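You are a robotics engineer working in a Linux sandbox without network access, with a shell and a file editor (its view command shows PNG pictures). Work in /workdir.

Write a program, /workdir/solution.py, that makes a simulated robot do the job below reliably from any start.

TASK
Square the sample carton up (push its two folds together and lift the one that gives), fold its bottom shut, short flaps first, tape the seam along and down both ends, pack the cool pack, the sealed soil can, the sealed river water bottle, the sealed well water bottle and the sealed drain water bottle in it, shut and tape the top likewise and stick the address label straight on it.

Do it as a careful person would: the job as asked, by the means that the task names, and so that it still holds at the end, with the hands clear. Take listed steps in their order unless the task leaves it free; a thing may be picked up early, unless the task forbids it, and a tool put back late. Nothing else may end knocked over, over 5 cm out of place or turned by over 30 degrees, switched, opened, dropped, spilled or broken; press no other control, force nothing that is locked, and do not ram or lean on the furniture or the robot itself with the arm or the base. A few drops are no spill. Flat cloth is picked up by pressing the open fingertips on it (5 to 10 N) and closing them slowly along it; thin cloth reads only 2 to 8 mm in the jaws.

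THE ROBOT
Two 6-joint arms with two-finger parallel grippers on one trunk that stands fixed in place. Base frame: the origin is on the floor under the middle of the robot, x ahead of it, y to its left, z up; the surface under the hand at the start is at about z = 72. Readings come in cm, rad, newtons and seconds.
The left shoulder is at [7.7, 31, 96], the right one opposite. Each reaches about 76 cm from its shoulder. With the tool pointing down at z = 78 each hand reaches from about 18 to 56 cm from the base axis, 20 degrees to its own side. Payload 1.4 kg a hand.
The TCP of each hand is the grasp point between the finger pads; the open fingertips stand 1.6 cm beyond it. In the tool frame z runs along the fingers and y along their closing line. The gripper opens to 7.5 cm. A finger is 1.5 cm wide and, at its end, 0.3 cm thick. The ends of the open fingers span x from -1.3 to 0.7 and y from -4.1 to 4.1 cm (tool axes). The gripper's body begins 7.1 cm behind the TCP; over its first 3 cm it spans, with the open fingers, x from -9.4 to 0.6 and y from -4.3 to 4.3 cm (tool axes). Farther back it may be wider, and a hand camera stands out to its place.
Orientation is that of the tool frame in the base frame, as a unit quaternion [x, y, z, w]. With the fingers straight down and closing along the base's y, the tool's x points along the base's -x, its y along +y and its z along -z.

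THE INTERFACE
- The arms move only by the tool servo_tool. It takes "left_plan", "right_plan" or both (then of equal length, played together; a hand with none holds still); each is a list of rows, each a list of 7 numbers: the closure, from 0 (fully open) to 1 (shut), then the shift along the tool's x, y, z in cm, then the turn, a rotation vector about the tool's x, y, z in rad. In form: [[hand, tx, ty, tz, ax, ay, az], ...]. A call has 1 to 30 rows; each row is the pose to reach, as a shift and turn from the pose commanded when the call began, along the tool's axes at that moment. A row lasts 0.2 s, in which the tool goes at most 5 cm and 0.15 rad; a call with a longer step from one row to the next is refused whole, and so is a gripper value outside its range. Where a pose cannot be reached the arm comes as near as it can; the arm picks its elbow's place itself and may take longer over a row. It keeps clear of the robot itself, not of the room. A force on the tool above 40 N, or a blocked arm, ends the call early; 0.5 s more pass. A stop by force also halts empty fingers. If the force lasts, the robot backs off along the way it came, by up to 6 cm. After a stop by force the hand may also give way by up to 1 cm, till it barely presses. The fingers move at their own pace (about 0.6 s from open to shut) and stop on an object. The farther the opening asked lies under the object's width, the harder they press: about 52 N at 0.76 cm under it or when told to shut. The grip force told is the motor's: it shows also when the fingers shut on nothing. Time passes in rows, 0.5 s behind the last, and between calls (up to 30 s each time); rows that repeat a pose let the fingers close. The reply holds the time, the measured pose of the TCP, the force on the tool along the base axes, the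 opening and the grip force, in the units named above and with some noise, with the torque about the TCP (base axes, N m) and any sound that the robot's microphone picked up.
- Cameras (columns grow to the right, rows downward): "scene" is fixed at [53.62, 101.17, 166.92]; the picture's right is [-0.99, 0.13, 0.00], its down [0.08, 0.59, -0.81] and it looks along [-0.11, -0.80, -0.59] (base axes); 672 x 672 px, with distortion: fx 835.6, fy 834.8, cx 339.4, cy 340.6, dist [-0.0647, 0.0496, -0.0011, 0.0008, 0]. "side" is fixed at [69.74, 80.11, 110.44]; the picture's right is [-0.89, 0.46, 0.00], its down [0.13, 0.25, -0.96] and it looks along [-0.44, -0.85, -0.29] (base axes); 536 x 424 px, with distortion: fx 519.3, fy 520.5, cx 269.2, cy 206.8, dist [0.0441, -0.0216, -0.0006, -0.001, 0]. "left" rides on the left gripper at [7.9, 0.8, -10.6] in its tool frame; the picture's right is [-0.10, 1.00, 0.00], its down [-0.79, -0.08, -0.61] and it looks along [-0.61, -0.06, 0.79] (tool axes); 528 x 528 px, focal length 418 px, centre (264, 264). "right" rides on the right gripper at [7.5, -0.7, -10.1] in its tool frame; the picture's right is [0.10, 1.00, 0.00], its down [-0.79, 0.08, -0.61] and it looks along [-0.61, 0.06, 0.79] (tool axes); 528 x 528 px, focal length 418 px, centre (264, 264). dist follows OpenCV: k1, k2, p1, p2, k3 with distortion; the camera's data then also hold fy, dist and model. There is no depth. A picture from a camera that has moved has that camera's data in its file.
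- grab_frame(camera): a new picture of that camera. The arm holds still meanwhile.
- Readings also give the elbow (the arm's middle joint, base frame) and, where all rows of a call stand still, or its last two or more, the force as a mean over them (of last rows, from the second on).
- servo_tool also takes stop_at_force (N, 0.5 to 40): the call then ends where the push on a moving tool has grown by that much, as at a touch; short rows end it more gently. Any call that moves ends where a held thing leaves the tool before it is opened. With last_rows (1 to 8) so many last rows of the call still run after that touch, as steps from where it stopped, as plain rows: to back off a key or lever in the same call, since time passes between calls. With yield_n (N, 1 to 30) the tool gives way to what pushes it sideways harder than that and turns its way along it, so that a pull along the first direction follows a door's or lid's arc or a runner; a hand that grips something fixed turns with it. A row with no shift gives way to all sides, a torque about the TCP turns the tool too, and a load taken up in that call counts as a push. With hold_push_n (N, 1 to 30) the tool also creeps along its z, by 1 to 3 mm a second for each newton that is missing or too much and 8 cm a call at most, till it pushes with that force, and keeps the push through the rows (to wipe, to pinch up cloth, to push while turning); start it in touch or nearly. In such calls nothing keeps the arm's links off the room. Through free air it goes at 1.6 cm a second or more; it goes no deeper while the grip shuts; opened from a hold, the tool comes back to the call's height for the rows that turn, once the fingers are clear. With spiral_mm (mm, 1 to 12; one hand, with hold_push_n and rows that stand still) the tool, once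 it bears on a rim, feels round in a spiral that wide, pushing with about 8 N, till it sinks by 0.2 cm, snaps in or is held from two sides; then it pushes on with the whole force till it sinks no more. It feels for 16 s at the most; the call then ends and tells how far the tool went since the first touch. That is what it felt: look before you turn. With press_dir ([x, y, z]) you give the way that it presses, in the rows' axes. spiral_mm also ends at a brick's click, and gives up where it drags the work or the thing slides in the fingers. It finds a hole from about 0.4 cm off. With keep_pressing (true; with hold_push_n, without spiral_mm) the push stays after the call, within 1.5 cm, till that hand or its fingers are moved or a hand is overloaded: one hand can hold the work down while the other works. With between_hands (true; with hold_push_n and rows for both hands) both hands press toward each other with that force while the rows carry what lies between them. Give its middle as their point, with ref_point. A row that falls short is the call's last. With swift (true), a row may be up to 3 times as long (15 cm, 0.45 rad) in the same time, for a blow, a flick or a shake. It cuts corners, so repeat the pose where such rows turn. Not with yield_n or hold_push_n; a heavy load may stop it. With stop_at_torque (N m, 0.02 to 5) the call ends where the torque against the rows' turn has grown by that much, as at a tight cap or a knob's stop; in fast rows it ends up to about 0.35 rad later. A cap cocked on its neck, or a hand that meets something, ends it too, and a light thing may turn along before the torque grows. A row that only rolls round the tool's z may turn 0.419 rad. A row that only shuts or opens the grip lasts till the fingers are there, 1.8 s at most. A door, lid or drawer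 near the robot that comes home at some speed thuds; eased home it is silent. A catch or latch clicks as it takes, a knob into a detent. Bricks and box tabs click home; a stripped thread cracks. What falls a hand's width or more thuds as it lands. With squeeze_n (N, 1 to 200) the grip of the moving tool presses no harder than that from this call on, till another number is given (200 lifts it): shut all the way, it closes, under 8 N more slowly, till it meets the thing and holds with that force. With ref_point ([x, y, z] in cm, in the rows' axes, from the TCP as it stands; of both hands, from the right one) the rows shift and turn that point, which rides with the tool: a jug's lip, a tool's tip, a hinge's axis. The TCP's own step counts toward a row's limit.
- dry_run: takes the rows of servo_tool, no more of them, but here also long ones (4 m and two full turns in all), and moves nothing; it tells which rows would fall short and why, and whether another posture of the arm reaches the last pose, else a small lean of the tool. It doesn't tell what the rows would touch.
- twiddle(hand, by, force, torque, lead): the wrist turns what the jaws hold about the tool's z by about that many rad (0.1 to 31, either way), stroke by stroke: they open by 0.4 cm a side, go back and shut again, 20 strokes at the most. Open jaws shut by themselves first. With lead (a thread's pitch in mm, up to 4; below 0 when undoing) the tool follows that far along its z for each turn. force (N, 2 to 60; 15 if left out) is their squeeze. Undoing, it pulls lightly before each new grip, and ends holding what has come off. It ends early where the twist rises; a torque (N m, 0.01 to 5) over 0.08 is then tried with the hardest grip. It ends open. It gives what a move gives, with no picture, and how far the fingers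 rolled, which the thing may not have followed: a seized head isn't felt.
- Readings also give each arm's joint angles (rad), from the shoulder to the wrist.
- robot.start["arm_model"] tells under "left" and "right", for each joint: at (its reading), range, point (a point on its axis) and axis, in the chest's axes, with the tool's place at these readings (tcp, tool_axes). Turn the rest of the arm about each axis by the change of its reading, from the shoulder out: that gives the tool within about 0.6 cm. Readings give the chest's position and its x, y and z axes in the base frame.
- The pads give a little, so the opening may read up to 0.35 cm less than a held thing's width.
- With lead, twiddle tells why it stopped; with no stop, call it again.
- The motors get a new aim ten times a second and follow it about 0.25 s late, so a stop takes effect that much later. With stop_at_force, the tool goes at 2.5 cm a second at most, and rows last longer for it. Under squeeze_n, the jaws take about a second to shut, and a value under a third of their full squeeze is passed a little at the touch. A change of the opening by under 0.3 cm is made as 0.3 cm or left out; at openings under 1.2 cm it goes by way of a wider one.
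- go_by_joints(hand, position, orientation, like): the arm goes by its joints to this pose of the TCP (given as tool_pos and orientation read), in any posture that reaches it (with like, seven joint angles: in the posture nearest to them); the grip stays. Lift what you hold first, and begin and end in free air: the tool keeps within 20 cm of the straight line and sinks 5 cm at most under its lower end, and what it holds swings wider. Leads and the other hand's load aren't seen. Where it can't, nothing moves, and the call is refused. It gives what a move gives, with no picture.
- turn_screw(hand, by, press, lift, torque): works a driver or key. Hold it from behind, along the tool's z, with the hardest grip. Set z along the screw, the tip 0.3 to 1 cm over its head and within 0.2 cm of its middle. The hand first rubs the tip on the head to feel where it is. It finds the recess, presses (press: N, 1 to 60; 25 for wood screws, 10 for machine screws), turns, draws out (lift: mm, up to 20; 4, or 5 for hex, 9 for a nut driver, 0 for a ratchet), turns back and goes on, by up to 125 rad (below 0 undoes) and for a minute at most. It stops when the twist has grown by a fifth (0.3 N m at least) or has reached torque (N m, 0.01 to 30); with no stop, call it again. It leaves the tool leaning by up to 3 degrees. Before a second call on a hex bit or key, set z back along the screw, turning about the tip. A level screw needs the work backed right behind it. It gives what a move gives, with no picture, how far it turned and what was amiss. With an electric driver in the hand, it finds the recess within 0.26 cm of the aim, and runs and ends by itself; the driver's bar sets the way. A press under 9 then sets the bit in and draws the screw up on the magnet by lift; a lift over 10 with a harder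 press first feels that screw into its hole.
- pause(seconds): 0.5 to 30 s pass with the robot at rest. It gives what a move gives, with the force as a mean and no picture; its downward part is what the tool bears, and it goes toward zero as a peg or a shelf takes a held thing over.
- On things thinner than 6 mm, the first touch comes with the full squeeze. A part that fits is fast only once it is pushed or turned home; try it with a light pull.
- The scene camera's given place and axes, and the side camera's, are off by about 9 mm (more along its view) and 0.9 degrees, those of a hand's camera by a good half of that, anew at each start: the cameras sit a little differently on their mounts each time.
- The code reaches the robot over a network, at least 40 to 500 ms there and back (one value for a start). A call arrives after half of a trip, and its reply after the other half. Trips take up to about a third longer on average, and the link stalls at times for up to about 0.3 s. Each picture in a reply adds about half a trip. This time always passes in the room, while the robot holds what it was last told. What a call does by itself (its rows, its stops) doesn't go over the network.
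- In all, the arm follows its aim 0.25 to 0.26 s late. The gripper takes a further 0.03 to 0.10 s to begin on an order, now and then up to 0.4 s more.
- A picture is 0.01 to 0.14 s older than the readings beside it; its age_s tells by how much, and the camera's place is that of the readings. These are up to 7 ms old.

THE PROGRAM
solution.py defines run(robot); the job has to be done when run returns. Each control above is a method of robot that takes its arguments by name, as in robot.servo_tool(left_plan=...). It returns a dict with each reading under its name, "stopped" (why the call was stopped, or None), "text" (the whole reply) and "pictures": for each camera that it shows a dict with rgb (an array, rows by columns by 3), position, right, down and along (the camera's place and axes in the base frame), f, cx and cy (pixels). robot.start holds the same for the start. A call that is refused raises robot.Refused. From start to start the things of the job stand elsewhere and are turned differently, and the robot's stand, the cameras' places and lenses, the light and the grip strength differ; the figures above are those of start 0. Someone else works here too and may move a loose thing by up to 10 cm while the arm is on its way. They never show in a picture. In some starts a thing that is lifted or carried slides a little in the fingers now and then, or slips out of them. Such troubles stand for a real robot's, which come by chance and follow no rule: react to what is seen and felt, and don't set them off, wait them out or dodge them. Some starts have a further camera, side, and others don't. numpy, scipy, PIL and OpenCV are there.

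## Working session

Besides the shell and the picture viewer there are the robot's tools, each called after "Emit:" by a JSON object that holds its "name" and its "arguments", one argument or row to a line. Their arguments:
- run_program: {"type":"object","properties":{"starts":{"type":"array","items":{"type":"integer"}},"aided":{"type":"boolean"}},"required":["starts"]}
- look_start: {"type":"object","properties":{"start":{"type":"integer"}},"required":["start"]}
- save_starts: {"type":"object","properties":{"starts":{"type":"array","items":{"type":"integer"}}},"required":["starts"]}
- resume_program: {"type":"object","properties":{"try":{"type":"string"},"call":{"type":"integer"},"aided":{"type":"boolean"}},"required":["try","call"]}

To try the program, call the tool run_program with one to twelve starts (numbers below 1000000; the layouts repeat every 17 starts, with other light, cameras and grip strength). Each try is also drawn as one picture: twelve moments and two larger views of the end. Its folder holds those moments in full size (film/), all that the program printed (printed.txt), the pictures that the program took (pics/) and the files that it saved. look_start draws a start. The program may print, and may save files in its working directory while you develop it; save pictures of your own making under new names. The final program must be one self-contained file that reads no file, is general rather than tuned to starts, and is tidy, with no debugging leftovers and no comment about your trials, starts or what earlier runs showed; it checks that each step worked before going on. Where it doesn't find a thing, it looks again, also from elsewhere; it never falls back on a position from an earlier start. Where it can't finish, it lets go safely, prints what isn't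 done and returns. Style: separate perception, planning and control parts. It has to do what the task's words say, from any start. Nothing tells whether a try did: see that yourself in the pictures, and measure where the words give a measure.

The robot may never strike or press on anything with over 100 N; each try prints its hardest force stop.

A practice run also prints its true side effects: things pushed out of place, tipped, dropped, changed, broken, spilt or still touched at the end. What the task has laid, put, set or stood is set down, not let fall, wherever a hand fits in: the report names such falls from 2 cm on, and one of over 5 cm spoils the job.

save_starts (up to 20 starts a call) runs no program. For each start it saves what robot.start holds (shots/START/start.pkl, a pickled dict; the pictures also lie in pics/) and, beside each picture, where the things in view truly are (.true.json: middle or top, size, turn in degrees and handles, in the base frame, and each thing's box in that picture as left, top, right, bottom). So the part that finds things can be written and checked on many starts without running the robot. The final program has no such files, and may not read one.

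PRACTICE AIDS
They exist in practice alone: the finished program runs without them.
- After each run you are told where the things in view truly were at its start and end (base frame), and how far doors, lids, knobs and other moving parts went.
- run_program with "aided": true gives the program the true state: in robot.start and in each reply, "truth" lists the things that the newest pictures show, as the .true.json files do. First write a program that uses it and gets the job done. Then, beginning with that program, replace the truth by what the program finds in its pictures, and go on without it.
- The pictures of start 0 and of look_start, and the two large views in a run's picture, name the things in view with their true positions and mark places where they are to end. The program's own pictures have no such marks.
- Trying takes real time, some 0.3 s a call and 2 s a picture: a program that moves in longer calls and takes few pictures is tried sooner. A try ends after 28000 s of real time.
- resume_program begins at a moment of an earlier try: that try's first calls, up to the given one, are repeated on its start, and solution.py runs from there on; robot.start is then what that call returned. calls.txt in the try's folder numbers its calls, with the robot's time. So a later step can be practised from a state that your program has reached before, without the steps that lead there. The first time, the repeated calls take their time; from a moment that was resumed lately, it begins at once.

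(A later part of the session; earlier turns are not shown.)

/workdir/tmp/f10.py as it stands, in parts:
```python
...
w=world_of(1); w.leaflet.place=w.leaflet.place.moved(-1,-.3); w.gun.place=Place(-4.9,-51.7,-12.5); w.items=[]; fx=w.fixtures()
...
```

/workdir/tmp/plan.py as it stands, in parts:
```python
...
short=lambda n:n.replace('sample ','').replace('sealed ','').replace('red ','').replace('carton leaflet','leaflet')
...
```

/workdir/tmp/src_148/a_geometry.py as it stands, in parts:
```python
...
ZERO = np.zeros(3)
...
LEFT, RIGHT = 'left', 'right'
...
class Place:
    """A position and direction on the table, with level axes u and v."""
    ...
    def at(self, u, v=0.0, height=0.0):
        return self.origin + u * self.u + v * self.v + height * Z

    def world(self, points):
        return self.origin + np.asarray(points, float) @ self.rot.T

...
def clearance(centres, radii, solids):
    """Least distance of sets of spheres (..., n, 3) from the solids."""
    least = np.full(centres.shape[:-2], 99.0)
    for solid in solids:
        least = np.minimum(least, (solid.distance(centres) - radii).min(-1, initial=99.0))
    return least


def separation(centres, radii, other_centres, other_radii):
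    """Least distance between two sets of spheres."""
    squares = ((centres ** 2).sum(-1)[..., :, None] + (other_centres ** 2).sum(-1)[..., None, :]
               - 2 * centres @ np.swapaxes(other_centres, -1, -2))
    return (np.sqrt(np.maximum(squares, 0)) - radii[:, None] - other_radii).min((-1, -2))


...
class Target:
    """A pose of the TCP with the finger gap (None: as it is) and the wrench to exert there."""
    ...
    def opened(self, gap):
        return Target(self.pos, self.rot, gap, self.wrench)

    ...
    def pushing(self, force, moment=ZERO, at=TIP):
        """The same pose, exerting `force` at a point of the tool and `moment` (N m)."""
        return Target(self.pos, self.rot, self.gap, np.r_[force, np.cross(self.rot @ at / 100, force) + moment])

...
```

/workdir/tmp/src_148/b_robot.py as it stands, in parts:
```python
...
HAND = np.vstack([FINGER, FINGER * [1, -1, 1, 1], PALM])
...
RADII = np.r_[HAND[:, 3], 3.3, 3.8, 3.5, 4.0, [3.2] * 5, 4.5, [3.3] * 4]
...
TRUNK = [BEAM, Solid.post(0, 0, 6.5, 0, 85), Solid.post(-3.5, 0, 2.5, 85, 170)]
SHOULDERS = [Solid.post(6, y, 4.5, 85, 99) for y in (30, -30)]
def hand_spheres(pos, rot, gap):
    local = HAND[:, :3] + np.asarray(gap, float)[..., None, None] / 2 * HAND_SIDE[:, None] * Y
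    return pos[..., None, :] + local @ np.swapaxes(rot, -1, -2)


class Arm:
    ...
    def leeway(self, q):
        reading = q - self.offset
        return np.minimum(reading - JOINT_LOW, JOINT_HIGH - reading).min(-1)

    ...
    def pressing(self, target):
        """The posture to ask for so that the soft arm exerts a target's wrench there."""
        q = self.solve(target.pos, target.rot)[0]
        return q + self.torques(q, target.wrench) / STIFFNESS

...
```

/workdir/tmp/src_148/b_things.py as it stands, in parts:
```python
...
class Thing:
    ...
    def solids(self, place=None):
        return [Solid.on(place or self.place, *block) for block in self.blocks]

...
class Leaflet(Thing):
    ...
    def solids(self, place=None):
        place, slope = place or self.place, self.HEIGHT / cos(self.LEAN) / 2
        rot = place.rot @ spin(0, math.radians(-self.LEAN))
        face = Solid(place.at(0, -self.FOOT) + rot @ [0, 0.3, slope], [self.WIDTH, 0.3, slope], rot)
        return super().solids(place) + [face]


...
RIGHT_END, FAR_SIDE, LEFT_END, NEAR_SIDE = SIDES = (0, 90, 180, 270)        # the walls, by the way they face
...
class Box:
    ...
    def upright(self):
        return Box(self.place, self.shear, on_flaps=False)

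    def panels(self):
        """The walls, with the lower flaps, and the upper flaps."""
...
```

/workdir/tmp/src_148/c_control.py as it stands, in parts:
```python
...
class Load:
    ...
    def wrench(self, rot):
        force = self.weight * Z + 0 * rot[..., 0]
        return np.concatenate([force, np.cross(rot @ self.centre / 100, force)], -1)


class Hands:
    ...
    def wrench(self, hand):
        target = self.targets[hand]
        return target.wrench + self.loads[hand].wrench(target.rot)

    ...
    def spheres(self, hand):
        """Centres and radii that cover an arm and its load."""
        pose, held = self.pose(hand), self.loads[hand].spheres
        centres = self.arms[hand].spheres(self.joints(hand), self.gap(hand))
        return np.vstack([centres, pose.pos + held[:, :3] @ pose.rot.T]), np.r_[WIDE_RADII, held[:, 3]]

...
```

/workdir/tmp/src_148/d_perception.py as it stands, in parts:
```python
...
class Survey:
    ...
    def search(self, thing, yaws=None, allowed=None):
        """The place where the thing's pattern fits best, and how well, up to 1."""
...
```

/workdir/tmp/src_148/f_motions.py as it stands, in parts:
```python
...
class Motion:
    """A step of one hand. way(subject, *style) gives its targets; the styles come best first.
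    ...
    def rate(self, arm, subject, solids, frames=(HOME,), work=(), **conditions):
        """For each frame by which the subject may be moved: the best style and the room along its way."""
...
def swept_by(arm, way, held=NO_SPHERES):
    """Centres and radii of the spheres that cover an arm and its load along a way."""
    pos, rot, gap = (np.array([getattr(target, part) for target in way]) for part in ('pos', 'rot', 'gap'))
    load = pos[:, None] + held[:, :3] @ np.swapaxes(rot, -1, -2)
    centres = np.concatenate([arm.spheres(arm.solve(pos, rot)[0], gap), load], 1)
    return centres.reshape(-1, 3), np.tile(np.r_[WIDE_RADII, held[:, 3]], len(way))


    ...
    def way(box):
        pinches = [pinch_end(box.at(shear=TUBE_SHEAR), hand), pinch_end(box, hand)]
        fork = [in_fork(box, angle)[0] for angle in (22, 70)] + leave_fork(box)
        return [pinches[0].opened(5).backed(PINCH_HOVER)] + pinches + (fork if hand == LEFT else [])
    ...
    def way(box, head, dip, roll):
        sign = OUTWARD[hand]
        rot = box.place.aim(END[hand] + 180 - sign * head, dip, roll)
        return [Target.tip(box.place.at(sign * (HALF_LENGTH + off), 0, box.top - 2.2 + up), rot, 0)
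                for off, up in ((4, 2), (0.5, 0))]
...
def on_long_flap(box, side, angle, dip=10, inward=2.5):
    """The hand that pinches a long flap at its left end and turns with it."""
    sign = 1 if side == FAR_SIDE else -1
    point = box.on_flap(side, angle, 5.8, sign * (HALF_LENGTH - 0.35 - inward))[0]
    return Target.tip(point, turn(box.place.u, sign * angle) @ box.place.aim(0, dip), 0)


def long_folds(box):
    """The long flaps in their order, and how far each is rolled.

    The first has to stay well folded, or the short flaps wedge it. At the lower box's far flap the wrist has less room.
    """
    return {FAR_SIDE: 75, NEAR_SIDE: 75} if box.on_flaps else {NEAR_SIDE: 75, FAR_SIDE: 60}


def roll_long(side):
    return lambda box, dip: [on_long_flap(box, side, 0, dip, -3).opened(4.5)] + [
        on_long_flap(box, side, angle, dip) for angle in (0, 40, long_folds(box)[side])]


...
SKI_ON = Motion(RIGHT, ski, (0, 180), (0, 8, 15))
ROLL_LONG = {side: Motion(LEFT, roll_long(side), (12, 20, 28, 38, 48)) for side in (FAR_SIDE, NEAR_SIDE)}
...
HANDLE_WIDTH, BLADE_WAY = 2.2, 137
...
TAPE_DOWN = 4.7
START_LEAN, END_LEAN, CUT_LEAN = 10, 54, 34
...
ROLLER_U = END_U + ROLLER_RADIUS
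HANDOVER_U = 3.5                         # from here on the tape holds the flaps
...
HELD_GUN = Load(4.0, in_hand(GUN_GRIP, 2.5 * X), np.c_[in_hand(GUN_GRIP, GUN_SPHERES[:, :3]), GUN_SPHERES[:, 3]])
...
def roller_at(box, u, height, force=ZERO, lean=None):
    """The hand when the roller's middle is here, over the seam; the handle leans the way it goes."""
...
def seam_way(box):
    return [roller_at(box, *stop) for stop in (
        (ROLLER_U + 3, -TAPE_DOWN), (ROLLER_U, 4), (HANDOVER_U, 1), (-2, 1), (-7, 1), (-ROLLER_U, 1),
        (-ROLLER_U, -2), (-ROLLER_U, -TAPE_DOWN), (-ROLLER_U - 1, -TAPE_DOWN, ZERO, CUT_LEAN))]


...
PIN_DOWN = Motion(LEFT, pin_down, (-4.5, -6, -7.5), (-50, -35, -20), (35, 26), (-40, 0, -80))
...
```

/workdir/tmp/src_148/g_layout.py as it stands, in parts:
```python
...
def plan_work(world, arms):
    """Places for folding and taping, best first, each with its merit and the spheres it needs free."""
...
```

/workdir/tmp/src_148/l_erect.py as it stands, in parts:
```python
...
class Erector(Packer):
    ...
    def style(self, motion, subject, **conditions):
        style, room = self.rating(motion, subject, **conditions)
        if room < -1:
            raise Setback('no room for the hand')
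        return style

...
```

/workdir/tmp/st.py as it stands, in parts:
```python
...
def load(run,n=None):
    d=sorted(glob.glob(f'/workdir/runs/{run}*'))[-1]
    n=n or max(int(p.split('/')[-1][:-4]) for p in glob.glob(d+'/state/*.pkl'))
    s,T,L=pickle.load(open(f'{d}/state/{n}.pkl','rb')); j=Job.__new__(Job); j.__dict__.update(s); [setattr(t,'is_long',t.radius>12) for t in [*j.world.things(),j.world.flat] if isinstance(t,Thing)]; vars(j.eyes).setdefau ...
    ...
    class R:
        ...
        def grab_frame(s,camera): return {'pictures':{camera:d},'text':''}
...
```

```bash
cd /workdir; cat > tmp/r2.py <<'EOF'
from st import *
import re
def lean_at(u,h,e): return np.interp(u, (-9, HANDOVER_U), (np.interp(h, (-TAPE_DOWN, -1), (END_LEAN, e)), START_LEAN))
def study(j,box,name):
    arms=j.arms; w=j.world; line=[]
    for e in (84,78,72,66,60):
        other=swept_by(arms[RIGHT],[roller_at(box,u,h,ZERO,lean_at(u,h,e)).opened(HANDLE_WIDTH) for u,h in ((HANDOVER_U, 1), (-2, 1), (-7, 1), (-ROLLER_U, 1),(-ROLLER_U, -2), (-ROLLER_U, -TAPE_DOWN))]+[seam_way(box)[-1].opened(HANDLE_WIDTH)],HELD_GUN.spheres)
        (style,),(room,)=PIN_DOWN.rate(arms[LEFT],box,w.solids(w.carton),other=other)
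        pin=PIN_DOWN.way(box,*style)[1]
        ql=arms[LEFT].pressing(pin.pushing(-16*Z)); L=arms[LEFT].spheres(ql-arms[LEFT].offset)
        sep=[];tr=[];le=[]
        for u,h,f in ((-9.5,1,-7.5*Z),(-12.2,1,-6*Z),(-13,1,-6*Z),(-ROLLER_U,-2.3,6*X),(-ROLLER_U,-TAPE_DOWN,6*X)):
            t=roller_at(box,u,h,f,lean_at(u,h,e)); t=Target(t.pos,t.rot,t.gap,t.wrench+HELD_GUN.wrench(t.rot))
            q=arms[RIGHT].pressing(t); R=arms[RIGHT].spheres(q-arms[RIGHT].offset,2.2)
            sep.append(separation(L,RADII,R,RADII)); le.append(arms[RIGHT].leeway(q))
            c=[(min(clearance(R[i:i+1],RADII[i:i+1],[s]) ,9),i-len(HAND),k) for k,s in enumerate(TRUNK+SHOULDERS) for i in range(len(HAND)+6)]
            tr.append(min(c))
        m=min(tr); line.append(f'{e}: room {room:.1f} sep {min(sep):.1f} t {m[0]:.1f}{m[1:]} l {min(le):.2f}')
    print(name,box.place.numbers,' | '.join(line))
for s in (122,126,129,131,135):
    run=f'/workdir/runs/146_start{s}'
    log=open(run+'/log.txt').read(); m=re.search(r'checkpoint (\d+) 6 fold',log)
    j,T=load(run.split('/')[-1],int(m[1])); b=j.world.carton.at(angles=[90]*4); study(j,b,run[-3:])
    if s==131:
        for p in ((40,-8,-52),(40,-8,-47),(38.3,-8.1,-43.6),(42,-8,-52),(40,-8,-60)): study(j,b.at(Place(*p)),'   ')
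        study(j,b.at(Place(40,-8,-47)).upright(),'up ')
        print([(round(m,2),p.numbers) for m,p,z in plan_work(j.world,j.arms)][:12])
EOF
cd tmp; python3 r2.py; sed -n 270,320p ../src/f_motions.py
```

```text
122 [ 37.5 -16.7 -58.9] 84: room 2.7 sep 3.6 t 1.8(3, 2) l 0.16 | 78: room 2.7 sep 3.6 t 1.9(3, 2) l 0.17 | 72: room 2.7 sep 3.4 t 2.2(3, 2) l 0.19 | 66: room 2.4 sep 4.5 t 2.6(3, 2) l 0.21 | 60: room 1.6 sep 4.5 t 3.2(3, 2) l 0.24
126 [ 37.  -10.5 -58.8] 84: room 1.1 sep 1.3 t 2.4(-7, 3) l 0.10 | 78: room 1.1 sep 0.7 t 3.1(5, 2) l 0.11 | 72: room 1.6 sep 1.1 t 3.2(5, 2) l 0.13 | 66: room 1.5 sep 1.0 t 3.6(5, 2) l 0.15 | 60: room 0.8 sep 2.4 t 4.4(4, 2) l 0.17
129 [ 39.4 -10.7 -51.9] 84: room 2.7 sep 3.5 t 2.1(5, 2) l 0.23 | 78: room 2.7 sep 3.4 t 2.5(3, 2) l 0.24 | 72: room 2.7 sep 3.1 t 2.7(3, 2) l 0.26 | 66: room 2.4 sep 3.3 t 3.0(3, 2) l 0.28 | 60: room 2.4 sep 4.6 t 3.6(3, 2) l 0.31
131 [ 39.8  -9.9 -49.9] 84: room 2.7 sep 2.9 t 0.6(5, 2) l 0.29 | 78: room 2.7 sep 2.4 t 1.0(4, 2) l 0.30 | 72: room 2.7 sep 2.8 t 1.2(3, 2) l 0.32 | 66: room 2.7 sep 2.7 t 1.6(3, 2) l 0.35 | 60: room 2.3 sep 3.7 t 2.2(3, 2) l 0.37
    [ 40.  -8. -52.] 84: room 1.8 sep 0.5 t 1.4(-8, 3) l 0.28 | 78: room 1.9 sep 0.2 t 1.8(-8, 3) l 0.29 | 72: room 2.1 sep 0.7 t 2.2(5, 2) l 0.31 | 66: room 2.4 sep 0.5 t 3.0(4, 2) l 0.33 | 60: room 1.2 sep 1.7 t 3.6(4, 2) l 0.36
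    [ 40.  -8. -47.] 84: room 2.5 sep 3.0 t -0.0(5, 2) l 0.32 | 78: room 2.6 sep 2.6 t 0.4(4, 2) l 0.34 | 72: room 2.5 sep 3.0 t 0.6(3, 2) l 0.36 | 66: room 2.7 sep 3.1 t 1.0(3, 2) l 0.38 | 60: room 2.4 sep 3.9 t 1.6(3, 2) l 0.41
    [ 38.3  -8.1 -43.6] 84: room 2.8 sep 5.9 t -2.8(3, 2) l 0.30 | 78: room 2.9 sep 5.7 t -2.7(3, 2) l 0.32 | 72: room 3.0 sep 6.2 t -2.3(3, 2) l 0.34 | 66: room 3.0 sep 6.7 t -1.5(3, 2) l 0.37 | 60: room 3.0 sep 7.2 t -0.5(3, 2) l 0.39
    [ 42.  -8. -52.] 84: room 2.4 sep 0.8 t 2.3(-8, 3) l 0.32 | 78: room 2.3 sep 0.2 t 2.7(-8, 3) l 0.34 | 72: room 2.3 sep 0.1 t 3.6(5, 2) l 0.36 | 66: room 1.7 sep 0.4 t 4.3(5, 2) l 0.38 | 60: room 1.0 sep 1.6 t 5.0(4, 2) l 0.41
    [ 40.  -8. -60.] 84: room -0.0 sep -1.9 t 0.1(-7, 3) l 0.21 | 78: room -0.1 sep -2.2 t 1.8(-7, 3) l 0.22 | 72: room -0.3 sep -2.0 t 3.1(-8, 3) l 0.24 | 66: room 0.1 sep -2.1 t 5.2(5, 2) l 0.26 | 60: room -1.1 sep -1.0 t 5.5(5, 2) l 0.28
up  [ 40.  -8. -47.] 84: room 2.8 sep 5.1 t -0.5(-14, 0) l 0.09 | 78: room 2.9 sep 4.0 t 0.3(5, 2) l 0.24 | 72: room 3.0 sep 4.1 t 0.6(3, 2) l 0.36 | 66: room 3.0 sep 3.9 t 0.9(3, 2) l 0.38 | 60: room 3.0 sep 4.4 t 1.6(3, 2) l 0.41
[(np.float64(1.23), array([ 40.,  -8., -52.])), (np.float64(1.2), array([ 40., -10., -52.])), (np.float64(1.08), array([ 38., -12., -60.])), (np.float64(0.89), array([ 42.,  -8., -52.])), (np.float64(0.55), array([ 40., -12., -60.])), (np.float64(0.55), array([ 40., -12., -52.])), (np.float64(0.53), array([ 38., -10., -60.])), (np.float64(0.42), array([ 40., -10., -60.])), (np.float64(0.42), array([ 42., -12., -60.])), (np.float64(0.3), array([ 42., -10., -60.])), (np.float64(0.19), array([ 42., -10., -52.])), (np.float64(0.13), array([ 42.,  -6., -52.]))]
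135 [ 37.4 -21.4 -57.4] 84: room 2.7 sep 7.1 t 0.9(3, 2) l 0.11 | 78: room 2.7 sep 6.5 t 1.4(2, 2) l 0.13 | 72: room 2.7 sep 6.5 t 1.9(2, 2) l 0.15 | 66: room 2.4 sep 6.8 t 2.5(2, 2) l 0.17 | 60: room 2.4 sep 7.2 t 3.3(-4, 2) l 0.20
# Holds for sliding the gun on the table: by the handle, or by the roller with the blade between the fingers.
GUN_HOLDS = [hold for dip, rolls in ((90, (0,)), (75, (0, 180)), (60, (0,))) for head in (0, 180) for roll in rolls
             for hold in handle_hold(aim(head, dip, roll))] + [
    Target.tip(ROLLER + beyond * heading(BLADE_WAY) - below * Z, aim(BLADE_WAY, dip, 180), 2 * ROLLER_RADIUS + 2.2)
    for dip, beyond, below in ((108, 1.0, 0.9), (100, 1.4, 0.5), (94, 1.6, 0.3), (88, 1.7, 0.2))]
TAPE_DOWN = 4.7
START_LEAN, END_LEAN, CUT_LEAN = 10, 54, 34
END_U = HALF_LENGTH + BOARD / 2
ROLLER_U = END_U + ROLLER_RADIUS
HANDOVER_U = 3.5                         # from here on the tape holds the flaps


def in_hand(grip, points):
    return (points - grip.pos) @ grip.rot


HELD_ROLLER = in_hand(GUN_GRIP, ROLLER)
HELD_GUN = Load(4.0, in_hand(GUN_GRIP, 2.5 * X), np.c_[in_hand(GUN_GRIP, GUN_SPHERES[:, :3]), GUN_SPHERES[:, 3]])


def on_gun(place, hold):
    return Target(place.world(hold.pos + GUN_MID * Z), place.rot @ hold.rot, hold.gap)


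def roller_at(box, u, height, force=ZERO, lean=None):
    """The hand when the roller's middle is here, over the seam; the handle leans the way it goes."""
    if lean is None:
        at_edge = 78 if box.on_flaps else 70                        # low over the other hand, but clear of the beam
        lean = np.interp(u, (-9, HANDOVER_U), (np.interp(height, (-TAPE_DOWN, -1), (END_LEAN, at_edge)), START_LEAN))
    axes = box.place.rot @ np.array([sin(lean) * X - cos(lean) * Z, cos(lean) * X + sin(lean) * Z, -Y]).T
    target = Target.tip(box.place.at(u, 0, box.top + height), axes @ GUN_GRIP.rot, 0, HELD_ROLLER)
    return target.pushing(box.place.rot @ force, at=HELD_ROLLER)


def seam_way(box):
    return [roller_at(box, *stop) for stop in (
        (ROLLER_U + 3, -TAPE_DOWN), (ROLLER_U, 4), (HANDOVER_U, 1), (-2, 1), (-7, 1), (-ROLLER_U, 1),
        (-ROLLER_U, -2), (-ROLLER_U, -TAPE_DOWN), (-ROLLER_U - 1, -TAPE_DOWN, ZERO, CUT_LEAN))]


def taping_spheres(arm, box):
    """The right arm and the gun on their way beyond the handover."""
    return swept_by(arm, [target.opened(HANDLE_WIDTH) for target in seam_way(box)[2:]], HELD_GUN.spheres)


def pin_down(box, u, head, dip, roll):
    return [Target.tip(box.place.at(u, 5.8, box.top + height), box.place.aim(head, dip, roll), 0) for height in (4, 0)]


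TAPE_SEAM = Motion(RIGHT, seam_way)
PIN_DOWN = Motion(LEFT, pin_down, (-4.5, -6, -7.5), (-50, -35, -20), (35, 26), (-40, 0, -80))
```

```bash
cd /workdir; cat > solution.py <<'EOF'
def run(robot):
    s=robot.start
    print(s['text'][:900])
    for cam in ('scene','left','side'):
        try: r=robot.grab_frame(camera=cam)
        except Exception as e: print(e)
EOF
```

```text
(no output)
```

Emit:
{"name": "resume_program", "arguments": {
  "try": "148_start140",
  "call": 215,
  "aided": true
}}

```text
start 140: the program ran to its end; ended at 560 s after 3 calls; force stops 0; side effects: pk gun was pushed out of place; pk carton left top is still touched; pk carton front bottom is still touched; picture: runs/149_start140/film.png
truly, at the start (base frame, cm): sample carton middle [32.4, -5.6, 72.2], turned -122.0 degrees; cool pack middle [50.1, 14.2, 73.2], turned -134.0 degrees; sample carton inside top [28.6, -3.3, 80.3], turned -122.0 degrees; sealed soil can middle [57.4, -2.0, 73.6], turned 33.0 degrees; sealed river water bottle middle [61.7, -16.3, 75.8], turned -38.0 degrees; sealed well water bottle middle [52.5, 6.5, 75.8], turned -76.0 degrees; sealed drain water bottle middle [45.9, 20.4, 75.8], turned -93.0 degrees; address label middle [69.2, -2.7, 79.5], turned -128.0 degrees; sample carton left wall middle [34.2, -2.7, 72.8], turned to 2.0 degrees (shut 90.0, open 0.0); sample carton front top flap middle [40.1, -10.5, 72.2], turned to 0.0 degrees (shut 90.0, open 0.0); sample carton back wall middle [23.9, -19.2, 73.1], turned to 178.0 degrees (shut 90.0, open 0.0); sample carton left top flap middle [41.6, -7.3, 72.8], turned to 0.0 degrees (shut 90.0, open 0.0); sample carton back top flap middle [31.6, -24.0, 73.1], turned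 to 0.0 degrees (shut 90.0, open 0.0); sample carton front bottom flap middle [24.6, -0.8, 72.2], turned to 0.0 degrees (shut 90.0, open 0.0); sample carton left bottom flap middle [26.8, 2.0, 72.8], turned to 0.0 degrees (shut 90.0, open 0.0); sample carton back bottom flap middle [16.1, -14.3, 73.1], turned to 0.0 degrees (shut 90.0, open 0.0)
truly, at the end (base frame, cm): sample carton middle [32.7, -22.4, 89.6], turned -54.0 degrees; cool pack middle [50.1, 14.2, 73.2], turned -134.0 degrees; sample carton inside top [37.2, -19.1, 82.2], turned -54.0 degrees; sealed soil can middle [57.4, -2.0, 73.6], turned 33.0 degrees; sealed river water bottle middle [25.7, -44.8, 75.8], turned -178.0 degrees; sealed well water bottle middle [52.5, 6.5, 75.8], turned -76.0 degrees; sealed drain water bottle middle [45.9, 20.4, 75.8], turned -93.0 degrees; address label middle [69.2, -2.7, 79.5], turned -128.0 degrees; sample carton front bottom flap middle [39.9, -17.1, 91.2], turned to -3.6 degrees (shut 90.0, open 0.0); sample carton left bottom flap middle [33.3, -12.5, 82.3], turned to 83.2 degrees (shut 90.0, open 0.0); sample carton left wall middle [26.8, -12.2, 81.5], turned to 89.8 degrees (shut 90.0, open 0.0); sample carton back bottom flap middle [41.5, -16.0, 76.3], turned to 23.5 degrees (shut 90.0, open 0.0); sample carton right bottom flap middle [42.2, -24.9, 82.2], turned to 83.6 degrees (shut 90.0, open 0.0); sample carton left top flap middle [19.9, -17.4, 80.2], turned to 2.2 degrees (shut 90.0, open 0.0); sample carton back wall middle [34.6, -20.9, 73.4], turned to 90.2 degrees (shut 90.0, open 0.0); sample carton front top flap middle [25.3, -27.6, 88.2], turned to 1.1 degrees (shut 90.0, open 0.0)
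truly, parts that move: sample carton left wall turns from 90 (shut) to 0 (open) degrees: 2 at the start, 2 to 96.4 on the way, 89.8 at the end; sample carton front top flap turns from 90 (shut) to 0 (open) degrees: 0 at the start, -2.5 to 3.1 on the way, 1.1 at the end; sample carton back wall turns from 90 (shut) to 0 (open) degrees: 178 at the start, 83.6 to 178 on the way, 90.2 at the end; sample carton left top flap turns from 90 (shut) to 0 (open) degrees: 0 at the start, -1.2 to 6.2 on the way, 2.2 at the end; sample carton back top flap turns from 90 (shut) to 0 (open) degrees: 0 at the start, -0.7 to 7.9 on the way, 4.8 at the end; sample carton front bottom flap turns from 90 (shut) to 0 (open) degrees: 0 at the start, -20.9 to 14 on the way, -3.6 at the end; sample carton left bottom flap turns from 90 (shut) to 0 (open) degrees: 0 at the start, 0 to 110.8 on the way, 83.2 at the end; sample carton back bottom flap turns from 90 (shut) to 0 (open) degrees: 0 at the start, -5.7 to 63.8 on the way, 23.5 at the end
t: 559.3
left_tool_pos: [34.17, -9.4, 97.86]
left_orientation: [-0.003, -0.668, 0.711, -0.219]
left_force: [1.3, -0.1, 5.7]
left_mean force: [1.83, 1.01, 9.54]
left_moment: [0.27, -0.13, 0.11]
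left_finger_gap: 0.28
left_grasp_force: 55.2
left_joint angles: [0.682, 0.55, 0.0, 2.33, -1.44, 0.979, 1.34]
left_elbow: [18.2, 20.01, 118.5]
right_tool_pos: [35.61, -51.51, 112.29]
right_orientation: [0.295, 0.894, -0.12, 0.314]
right_force: [-0.6, 0.1, -1.0]
right_mean force: [0.09, 0.27, -1.02]
right_moment: [0.02, 0.04, 0.0]
right_finger_gap: 0.0
right_grasp_force: 38.5
right_joint angles: [-0.609, 0.012, 0.0, 1.335, 1.112, 1.618, 0.012]
right_elbow: [7.88, -31.31, 122.39]
left joints allow a turn about the tool's z of: [3.316, -0.698]
chest position: [-0.01, -0.0, 95.98]
chest axes: [[1.0, 0.0, 0.0001], [0.0, 1.0, 0.0], [-0.0001, 0.0, 1.0]]
```

```bash
cd /workdir; cp tmp/solution_148.py solution.py; ls runs/149_start140/pics; python3 - <<'EOF'
import cv2,numpy as np,glob
fs=sorted(glob.glob('/workdir/runs/149_start140/pics/*.png'))[-3:]
cv2.imwrite('/workdir/tmp/z.png',np.hstack([cv2.resize(cv2.imread(f),(560,560)) for f in fs]))
EOF
```

```text
254_scene.json
254_scene.png
255_left.json
255_left.png
256_side.json
256_side.png
```

View /workdir/tmp/z.png

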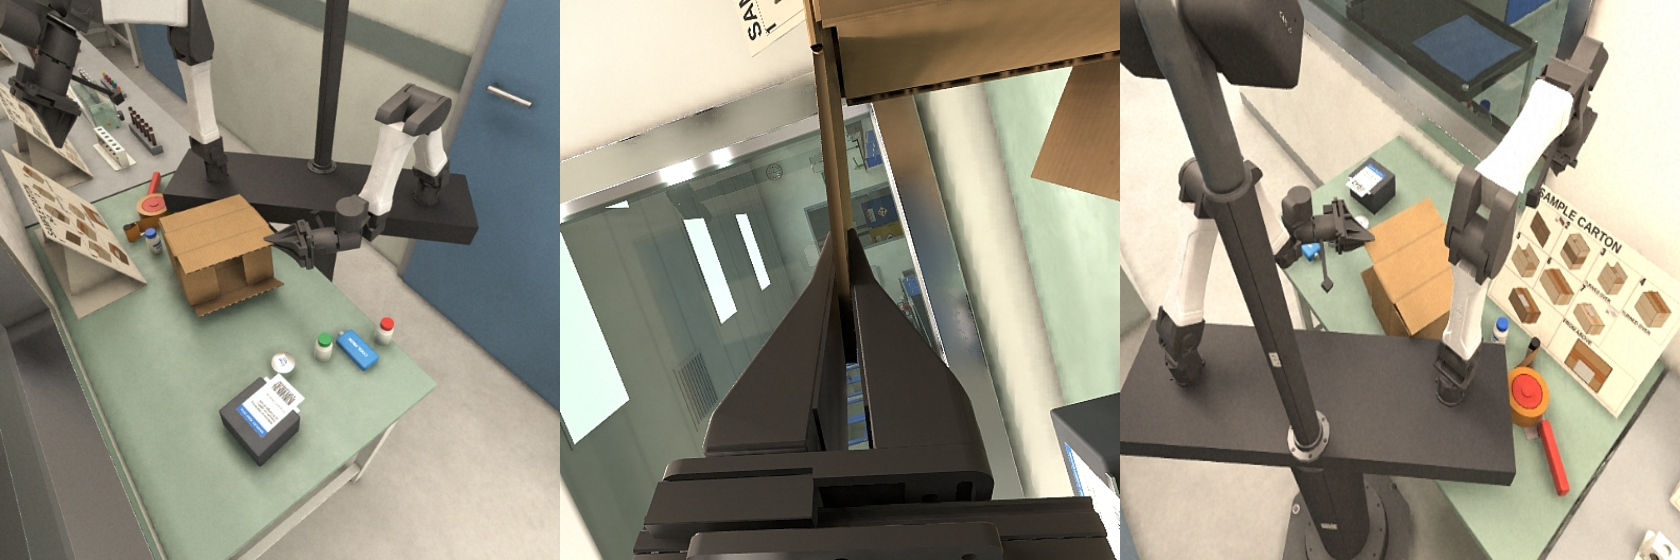

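```bash
cd /workdir; python3 - <<'EOF'
import glob,re
for f in sorted(glob.glob('runs/14[2-6]_start*/log.txt')):
    L=open(f).read().split('\n'); out=[]
    for i,l in enumerate(L):
        if re.search(r'finish_long:\d+ L',l) and 'F0,0,-4' in l:
            e=re.search(r' e(\S+) a(\d+)',l); t=L[i+1].split('|')[-1] if L[i+1].startswith('   T') else ''
            out.append(f'z{e[1].split(",")[2]} a{e[2]} '+' '.join(re.findall(r'[BF][bt]=\S+',t)))
    if out: print(f.split('/')[1],' | '.join(out))
EOF
cat > tmp/r3.py <<'EOF'
from st import *
import re
for run in sorted(glob.glob('/workdir/runs/146_*')):
    log=open(run+'/log.txt').read(); out=[]
    for k in (5,10):
        m=re.search(rf'checkpoint (\d+) {k} fold the short[a-z ]*cpu',log)
        if not m: continue
        j,T=load(run.split('/')[-1],int(m[1])); box=j.world.carton
        for side in long_folds(box):
            try:
                way=j.way(ROLL_LONG[side],box); st,room=SKI_ON.rate(j.arms[RIGHT],box,j.world.solids(box),other=swept_by(j.arms[LEFT],way)); out.append(f'{side}:{st[0]} {room[0]:.1f}')
            except Setback as e: out.append(str(e))
    print(run[-3:],out)
EOF
cd tmp; python3 r3.py; cd ../dev; ./show ski roll_long Worker.way Worker.style
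```

```text
142_start100 z0.2 a1 Bb=76 | z0.2 a2 Bb=29 Fb=76
142_start101 z-0.1 a2 Bb=77 | z0.1 a1 Bb=29 Fb=75 | z1.9 a2 Bt=67 Ft=-34 | z0.2 a2 Bt=25 Ft=61
142_start86 z0.2 a1 Bb=77 | z0.2 a1 Bb=29 Fb=75 | z2.1 a3 Bt=66 Ft=-31 | z2.8 a7 Bt=25 Ft=49
142_start88 z0.3 a1 Bb=77 Bt=2 | z0.2 a2 Bb=32 Fb=75 | z1.8 a4 Bt=67 Ft=-27 | z2.7 a6 Bt=26 Ft=49
142_start89 z0.1 a1 Bb=76 | z0.1 a1 Bb=29 Fb=76 | z5.2 a11 Bt=51 | z0.2 a1 Bt=22 Ft=60
142_start91 z0.1 a1 Bb=76 | z-0.0 a1 Bb=32 Fb=76 | z1.7 a3 Bt=68 Ft=-34 | z-2.7 a14 Bt=27 Ft=7 | z2.5 a6 Ft=49
142_start92 z0.2 a1 Bb=76 Bt=2 | z0.2 a2 Bb=31 Fb=76 | z2.0 a3 Bt=67 Ft=-32 | z2.8 a7 Bt=26 Ft=50
142_start94 z0.2 a1 Bb=77 | z0.2 a2 Bb=29 Fb=76 | z0.2 a2 Bt=76 | z0.1 a1 Bt=29 Ft=61
142_start95 z1.7 a4 Bb=70 Fb=-22 | z0.2 a1 Bb=29 Fb=75 | z1.9 a3 Bt=67 Ft=-31 | z2.5 a6 Ft=50
142_start96 z1.2 a3 Bb=70 Fb=-14 | z-0.0 a1 Bb=27 Fb=75 | z2.0 a4 Bt=65 Ft=-23 | z2.4 a6 Bt=26 Ft=49
142_start97 z-0.4 a1 Bb=76 | z-0.1 a2 Fb=75
142_start99 z0.2 a1 Bb=76 | z0.2 a2 Bb=34 Fb=76 | z1.9 a4 Bt=67 Ft=-12 | z0.2 a1 Bt=26 Ft=61
143_start103 z0.2 a1 Bb=77 Bt=2 | z0.1 a1 Bb=29 Fb=76 | z2.1 a4 Bt=66 Ft=-30 | z2.6 a7 Bt=25 Ft=49
143_start104 z0.1 a1 Bb=77 Bt=2 | z0.2 a2 Bb=29 Fb=76 | z2.2 a4 Bt=66 Ft=-19 | z0.3 a1 Bt=25 Ft=60
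143_start106 z0.3 a1 Bb=76 | z0.1 a1 Bb=29 Fb=76 | z1.7 a3 Bt=68 Ft=-11 | z0.2 a0 Bt=27 Ft=60
143_start107 z0.1 a1 Bb=75 | z-0.2 a1 Bb=30 Fb=76 | z1.7 a3 Bt=67 Ft=-34 | z2.0 a5 Bt=31 Ft=50
143_start109 z0.3 a1 Bb=77 | z0.3 a2 Bb=29 Fb=76 | z2.1 a3 Bt=67 Ft=-31 | z0.3 a2 Bt=25 Ft=61
143_start110 z0.0 a1 Bb=76 | z0.1 a1 Bb=30 Fb=76 | z2.0 a4 Bt=66 Ft=-18 | z2.3 a6 Bt=29 Ft=50
143_start111 z-0.1 a1 Bb=77 | z0.1 a1 Bb=29 Fb=75 | z0.8 a2 Bt=71 Ft=-9 | z0.0 a0 Bt=27 Ft=61
143_start114 z1.7 a5 Bb=67 Fb=-17 | z-0.1 a1 Bb=27 Fb=74
143_start115 z0.1 a1 Bb=77 | z0.2 a2 Bb=29 Fb=76 | z2.0 a3 Bt=67 Ft=-28 | z0.3 a1 Bt=27 Ft=62
143_start117 z0.1 a1 Bb=77 Bt=2 | z0.1 a2 Bb=29 Fb=76 | z2.2 a3 Bt=65 Ft=-28 | z0.3 a1 Bt=25 Ft=61
144_start114 z1.2 a2 Bt=68 Ft=-39 | z-0.8 a33 Ft=0 | z-0.2 a1 Bt=26 Ft=60
146_start119 z0.0 a1 Bb=77 | z0.1 a2 Bb=29 Fb=75 | z2.0 a3 Bt=66 Ft=-29 | z-2.1 a17 Bt=22 | z2.6 a6 Bt=25 Ft=49
146_start120 z1.7 a4 Bb=69 Fb=-23 | z0.2 a1 Bb=26 Fb=75 Ft=2 | z1.9 a3 Bt=66 Ft=-30 | z2.4 a6 Bt=25 Ft=50
146_start121 z0.1 a1 Bb=76 | z0.1 a1 Bb=32 Fb=76 | z1.9 a3 Bt=67 Ft=-32 | z2.3 a6 Bt=26 Ft=50
146_start122 z0.3 a1 Bb=76 Bt=2 | z0.1 a1 Bb=29 Fb=76 | z2.0 a3 Bt=67 Ft=-31 | z3.2 a5 Bt=30 Ft=48
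146_start124 z0.0 a1 Bb=75 | z-0.2 a1 Bb=28 Fb=76 | z1.7 a3 Bt=67 Ft=-35 | z0.1 a1 Ft=60
146_start126 z1.8 a5 Bb=69 Fb=-13 | z0.2 a1 Bb=29 Fb=76 | z1.9 a4 Bt=68 Ft=-31 | z3.0 a6 Bt=24 Ft=49
146_start127 z-0.1 a2 Bb=77 Bt=2 | z0.0 a1 Bb=29 Fb=75 | z2.0 a2 Bt=66 Ft=-30 | z2.1 a5 Bt=29 Ft=50
146_start128 z0.2 a1 Bb=77 | z0.3 a1 Bb=35 Fb=75 | z2.1 a4 Bt=66 Ft=-23 | z0.3 a1 Bt=25 Ft=61
146_start129 z0.1 a2 Bb=77 Bt=2 | z4.5 a14 Bb=28 Fb=51 | z1.6 a3 Bt=68 Ft=-38 | z-1.4 a25 Ft=1 | z2.8 a5 Bt=30 Ft=48
146_start131 z1.6 a5 Bb=69 Fb=-16 | z0.1 a1 Bb=27 Fb=76
146_start133 z0.1 a1 Bb=77 | z0.1 a2 Bb=29 Fb=76 | z1.7 a4 Bt=68 Ft=-12 | z2.2 a6 Bt=26 Ft=50
146_start135 z0.0 a2 Bb=76 Bt=2 | z-0.0 a1 Bb=29 Fb=75 | z1.9 a3 Bt=66 Ft=-34 | z2.1 a5 Bt=26 Ft=51
119 ['90:(0, 15) 4.4', '270:(0, 15) 2.9', '270:(0, 15) 0.2', '90:(0, 0) 2.2']
120 ['90:(0, 8) 2.9', '270:(0, 8) 2.9', '270:(0, 15) 0.2', '90:(0, 0) 2.2']
121 ['90:(0, 15) 4.2', '270:(0, 15) 2.9', '270:(0, 15) 0.2', '90:(0, 0) 3.1']
122 ['90:(0, 15) 4.2', '270:(0, 15) 2.9', '270:(0, 15) 0.2', '90:(0, 0) 2.2']
124 ['90:(0, 8) 3.4', '270:(0, 8) 2.9', '270:(0, 15) 0.2', '90:(0, 0) 2.2']
126 ['90:(0, 8) 3.4', '270:(0, 8) 2.9', '270:(0, 15) 0.2', '90:(0, 0) 1.2']
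127 ['90:(0, 15) 3.8', '270:(0, 15) 2.9', '270:(0, 15) 1.5', '90:(0, 0) 2.8']
128 ['90:(0, 15) 4.3', '270:(0, 15) 2.9', '270:(0, 15) 1.5', '90:(0, 0) 3.2']
129 ['90:(0, 15) 3.7', '270:(0, 15) 2.2', '270:(0, 15) 0.2', '90:(0, 0) 1.7']
131 ['90:(0, 15) 3.5', '270:(0, 8) 2.5']
133 ['90:(0, 8) 3.0', '270:(0, 8) 2.9', '270:(0, 15) 1.5', '90:(0, 0) 3.6']
135 ['90:(0, 15) 2.8', '270:(0, 15) 2.8', '270:(0, 15) 0.2', '90:(0, 0) 3.6']
# f_motions.py
def ski(box, head, lean):
    """The fingers' slanted edge comes down across both short flaps, out of the first long flap's way."""
    rot, (first, _) = turn(box.place.u, lean) @ box.place.aim(head, 90 + 31.6), long_folds(box)
    return [Target.tip(box.place.at(0, -2.6 * sin(first), box.top + height), rot, 0, SKI) for height in (10, -0.7)]
# f_motions.py
def roll_long(side):
    return lambda box, dip: [on_long_flap(box, side, 0, dip, -3).opened(4.5)] + [
        on_long_flap(box, side, angle, dip) for angle in (0, 40, long_folds(box)[side])]
```

```bash
cd /workdir; cat > tmp/r3.py <<'EOF'
from st import *
import re
for run in sorted(glob.glob('/workdir/runs/146_*')+glob.glob('/workdir/runs/143_start114')+glob.glob('/workdir/runs/142_start9[56]')):
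    log=open(run+'/log.txt').read(); out=[]
    for k in (5,):
        m=re.search(rf'checkpoint (\d+) {k} fold the short[a-z ]*cpu',log)
        if not m: continue
        j,T=load(run.split('/')[-1],int(m[1])); box=j.world.carton; side=FAR_SIDE
        rooms=[Motion(LEFT,roll_long(side),(d,)).rate(j.arms[LEFT],box,j.world.solids(box))[1][0] for d in (4,12,20,28,38,48)]
        flap=[box.panels()[2*SIDES.index(NEAR_SIDE)+1]]
        cl=[]
        for d in (4,12,20,28,38,48):
            t=on_long_flap(box,side,75,d); S=hand_spheres(t.pos,t.rot,0); c=[clearance(S[i:i+1],HAND[i:i+1,3],flap) for i in range(len(S))]; cl.append(f'{min(c):.1f}@{np.argmin(c)-len(S)}')
        ski=re.search(r'trap_shorts:\d+ R.*F0,0,-8',log)[0].split(' R ')[1]
        out.append((box.place.numbers,np.round(list(box.angles.values())),j.style(ROLL_LONG[side],box),np.round(rooms,1),' '.join(cl)))
    print(run[-3:],*out[0])
EOF
cd tmp; python3 r3.py; cd ..; grep -n "checkpoint .* 5 fold" -A32 runs/146_start120/log.txt | cut -c1-150; grep -n "checkpoint .* 5 fold" -A45 runs/146_start129/log.txt | cut -c1-150 | tail -32; grep -n "def style" -A14 src/j_worker.py
```

```text
t95 [ 39.  -12.8 -59.9] [72. -2. 64.  1.] (28,) [-2.4 -0.3  2.1  4.8  5.9  6.2] 2.3@-19 0.9@-19 -0.7@-19 -1.4@-19 -2.0@-8 -1.7@-8
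t96 [ 41.  -14.1 -56.6] [63. -2. 63.  1.] (20,) [-1.3  0.8  3.2  5.5  6.4  6.8] 3.2@-19 1.7@-19 0.2@-19 -1.2@-19 -1.5@-32 -1.8@-8
114 [ 39.7  -8.6 -51.3] [61. -0. 80. -1.] (28,) [-3.9 -1.3  1.7  5.   5.7  6.2] 2.4@-19 0.9@-19 -0.6@-19 -1.4@-19 -1.9@-8 -2.0@-8
119 [ 39.8 -16.1 -60.1] [63.  7. 68. -4.] (20,) [-0.1  1.8  4.1  5.1  5.6  5.9] 2.7@-19 1.2@-19 -0.3@-19 -1.2@-19 -1.7@-9 -1.7@-8
120 [ 39.2 -12.7 -58.3] [67.  1. 64. -3.] (28,) [-2.4 -0.2  2.3  5.1  5.7  6.1] 2.4@-19 0.9@-19 -0.6@-19 -1.3@-19 -1.7@-8 -1.9@-8
121 [ 38.4 -16.5 -58.1] [65.  1. 68. -0.] (20,) [0.  2.2 4.2 4.6 5.1 5.5] 2.4@-19 1.0@-19 -0.6@-19 -1.4@-19 -2.0@-8 -1.9@-8
122 [ 37.4 -17.  -58.6] [80.  1. 73. -3.] (20,) [0.7 2.9 4.  4.2 4.6 5.1] 2.4@-19 0.9@-19 -0.6@-19 -1.3@-19 -1.7@-8 -1.9@-8
124 [ 37.7 -13.7 -62.6] [64. 10. 68. -4.] (20,) [-1.4  0.7  3.   4.9  5.2  5.6] 2.7@-19 1.2@-19 -0.3@-19 -1.2@-19 -1.7@-9 -1.7@-8
126 [ 37.4 -10.4 -58.2] [60. -1. 69.  0.] (28,) [-3.9 -1.5  1.3  4.3  4.8  5.2] 2.2@-19 0.7@-19 -0.8@-19 -1.5@-19 -2.1@-8 -1.9@-8
127 [ 39.3 -17.2 -58.3] [64.  1. 68. -2.] (20,) [-0.9  1.2  3.6  5.6  6.4  6.9] 2.6@-19 1.2@-19 -0.4@-19 -1.4@-19 -1.8@-8 -2.0@-8
128 [ 41.1 -16.7 -57.3] [63.  2. 75. -8.] (20,) [0.4 2.5 4.6 5.3 6.3 6.7] 2.8@-19 1.3@-19 -0.2@-19 -1.0@-19 -2.0@-9 -1.8@-9
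129 [ 39.5 -10.5 -47.4] [66. -1. 69. -1.] (20,) [-2.9 -0.1  3.   4.9  5.4  6. ] 2.3@-19 0.8@-19 -0.7@-19 -1.4@-19 -2.0@-8 -2.0@-8
131 [ 39.2  -9.  -50. ] [64. -3. 71.  0.] (28,) [-3.6 -0.8  2.3  4.6  5.2  5.6] 2.3@-19 0.8@-19 -0.7@-19 -1.5@-19 -2.1@-8 -1.8@-8
133 [ 41.2 -14.8 -59.7] [75. -2. 69. -1.] (20,) [-0.8  1.1  3.3  5.4  6.5  7. ] 2.5@-19 1.0@-19 -0.5@-19 -1.4@-19 -2.0@-8 -2.0@-8
135 [ 37.5 -20.8 -57.3] [63.  2. 72. -3.] (12,) [1.7 3.6 4.5 5.  5.5 6. ] 2.0@-19 0.5@-19 -1.0@-19 -1.6@-17 -1.7@-8 -1.9@-8
231:== checkpoint 223 5 fold the short bottom flaps  cpu=2 t=538
232-#225 park:2509 L 37,51,111 e-0.1,0.2,-0.1 a0 g0.0 
233-#226 trap_shorts:3137 R 29,-12,104 e0.1,0.0,0.0 a0 g0.0 
234-#227 trap_shorts:3137 R 34,-9,101 e0.1,-0.0,-0.1 a1 g0.0 
235-#228 trap_shorts:3138 R 34,-9,92 e-0.1,-0.2,-0.6 a1 g0.0 F0,0,-4 
236-   T [31.9, -17.1, 85.1] yaw -60 tilt 90 | Lb=84
237-#229 trap_shorts:3139 R 34,-9,90 e-0.1,-0.2,-0.2 a2 g0.0 F0,0,-8 
238-   T [31.9, -17.1, 85.1] yaw -59 tilt 90 | Lb=98 Rb=88
239-#230 trap_shorts:3141 R 34,-9,90 e-0.2,-0.2,-0.2 a2 g0.0 F0,0,-7 
240-#231 pinch_long:3110 L 38,4,96 e-0.2,0.0,0.0 a1 g4.5 
241-#232 pinch_long:3111 L 41,-1,96 e-0.2,0.0,-0.1 a0 g4.5 
242-#233 pinch_long:3112 L 41,-1,96 e-0.1,0.1,-0.1 a0 g0.3 
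243-   T [31.8, -17.2, 85.1] yaw -59 tilt 90 | Bb=2
244-#234 trap_shorts:3144 L 38,-3,94 e-0.1,0.1,-0.0 a1 g0.3 F0,0,-4 
245-   T [31.8, -17.2, 85.1] yaw -59 tilt 90 | Bb=49 Lb=100
246-#235 trap_shorts:3145 R 34,-9,103 e0.2,-0.1,-0.2 a1 g0.0 
247-   T [31.8, -17.2, 85.1] yaw -59 tilt 90 | Lb=85
248-#236 finish_long:3125 L 37,-4,92 e-0.3,-0.7,1.7 a4 g0.3 F0,0,-4 
249-   T [31.3, -17.9, 85.3] yaw -61 tilt 85 | Bb=69 Fb=-23 Lb=88
250-#237 finish_long:3127 L 38,-3,95 e0.0,0.0,0.1 a1 g0.3 
251-   T [32.0, -17.4, 85.2] yaw -59 tilt 90 | Bb=40 Fb=-8 Lb=84
252-#238 finish_long:3128 L 38,-3,95 e0.0,0.0,0.1 a1 g2.6 
253-   T [32.0, -17.4, 85.1] yaw -59 tilt 90 | Bb=34 Lb=82
254-#239 finish_long:3129 L 35,3,95 e-0.1,-0.2,0.1 a1 g2.6 
255-#240 park:2509 R 37,-51,111 e-0.1,0.0,-0.1 a0 g0.0 
256-#241 pinch_long:3110 L 24,-5,96 e-0.1,0.1,-0.2 a0 g4.5 
257-#242 pinch_long:3111 L 27,-10,96 e-0.1,0.0,-0.0 a0 g4.5 
258-#243 pinch_long:3112 L 27,-10,96 e-0.0,0.0,-0.0 a0 g0.3 
259-   T [32.0, -17.4, 85.1] yaw -59 tilt 90 | Fb=-3
260-#244 finish_long:3125 L 32,-7,92 e0.1,0.0,0.2 a1 g0.3 F0,0,-4 
261-   T [32.3, -17.3, 85.1] yaw -60 tilt 90 | Bb=26 Fb=75 Ft=2 Lb=89
262-#245 finish_long:3127 L 31,-8,95 e0.3,-0.1,0.2 a1 g0.3 
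263-   T [32.3, -17.4, 85.2] yaw -60 tilt 90 | Fb=39
275-   T [32.8, -17.2, 85.1] yaw -49 tilt 90 | Bb=49
276-#269 trap_shorts:3145 R 34,-8,103 e-0.0,-0.1,-0.6 a1 g0.0 
277-   T [32.8, -17.2, 85.1] yaw -49 tilt 90 | Fb=-2 Lb=86 Rb=88
278-#270 finish_long:3125 L 35,-2,92 e-0.2,-0.2,0.1 a2 g0.3 F0,0,-4 
279-   T [32.9, -16.9, 85.1] yaw -49 tilt 90 | Bb=77 Bt=2 Lb=88
280-#271 finish_long:3127 L 37,-1,95 e-0.0,-0.0,-0.0 a0 g0.3 
281-   T [33.4, -16.7, 85.2] yaw -48 tilt 90 | Bb=40 Lb=84
282-#272 finish_long:3128 L 37,-1,95 e0.1,-0.0,-0.0 a0 g2.6 
283-   T [33.4, -16.7, 85.1] yaw -48 tilt 90 | Bb=37
284-#273 finish_long:3129 L 32,4,95 e-0.0,0.0,0.1 a0 g2.6 
285-#274 park:2509 R 37,-51,111 e-0.0,-0.2,0.0 a0 g0.0 
286-#275 pinch_long:3110 L 23,-5,96 e-0.1,-0.0,-0.1 a0 g4.5 
287-   T [33.4, -16.7, 85.1] yaw -48 tilt 90 | Ft=1
288-#276 pinch_long:3111 L 27,-10,96 e-0.0,0.2,-0.3 a0 g4.5 
289-#277 pinch_long:3112 L 27,-10,96 e-0.0,0.1,-0.2 a0 g0.2 
290-#278 finish_long:3125 L 32,-6,92 e2.4,0.1,4.5 a14 g0.2 F0,0,-4 
291-   T [37.1, -17.8, 91.5] yaw -44 tilt 108 | Bb=28 Bw=91 Fb=51 Lb=88 Lw=89 Rb=87
292-#279 finish_long:3127 L 30,-7,95 e0.1,-0.2,0.5 a1 g0.2 
293-   T [33.8, -17.0, 85.8] yaw -48 tilt 92 | Fb=37
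294-#280 finish_long:3128 L 30,-7,95 e0.1,-0.1,0.4 a1 g2.6 
295-   T [33.5, -16.1, 85.1] yaw -52 tilt 90 | Fb=26 Lb=86
296-#281 finish_long:3129 L 26,-2,95 e0.0,-0.1,0.0 a1 g2.6 
297-#283 look_at:2565 R 31,-21,111 e0.1,0.0,-0.1 a0 g7.5 
298-   box  [ 39.5 -10.7 -52.1  89.4  87.1  27.9  86.8  27. ] err [-0.5  0.4 -0.1  0.6  1.  -0.4  1.1  1.3] 1.01
299-#286 look_at:2565 R 30,-21,114 e-0.1,0.1,0.0 a0 g7.5 
300-   box  [ 39.4 -10.7 -51.9  89.4  85.4  27.8  85.5  27.4] err [-0.5  0.4  0.1  0.6 -0.7 -0.5 -0.2  1.7] 1.04
301-   off
302-== checkpoint 287 6 fold the long bottom flaps  cpu=1 t=686
303-#290 look_at:2565 R 17,-37,96 e-0.1,-0.0,-0.0 a1 g7.5 
304-   find tape gun [ 20.8 -42.3 412.6] err [0.  0.4 1.6] [0.69, 0.54]
305-#292 park:2509 L 37,51,111 e0.1,0.3,-0.0 a0 g2.6 
306-   T [33.4, -16.0, 85.1] yaw -52 tilt 90 | Rw=89
```

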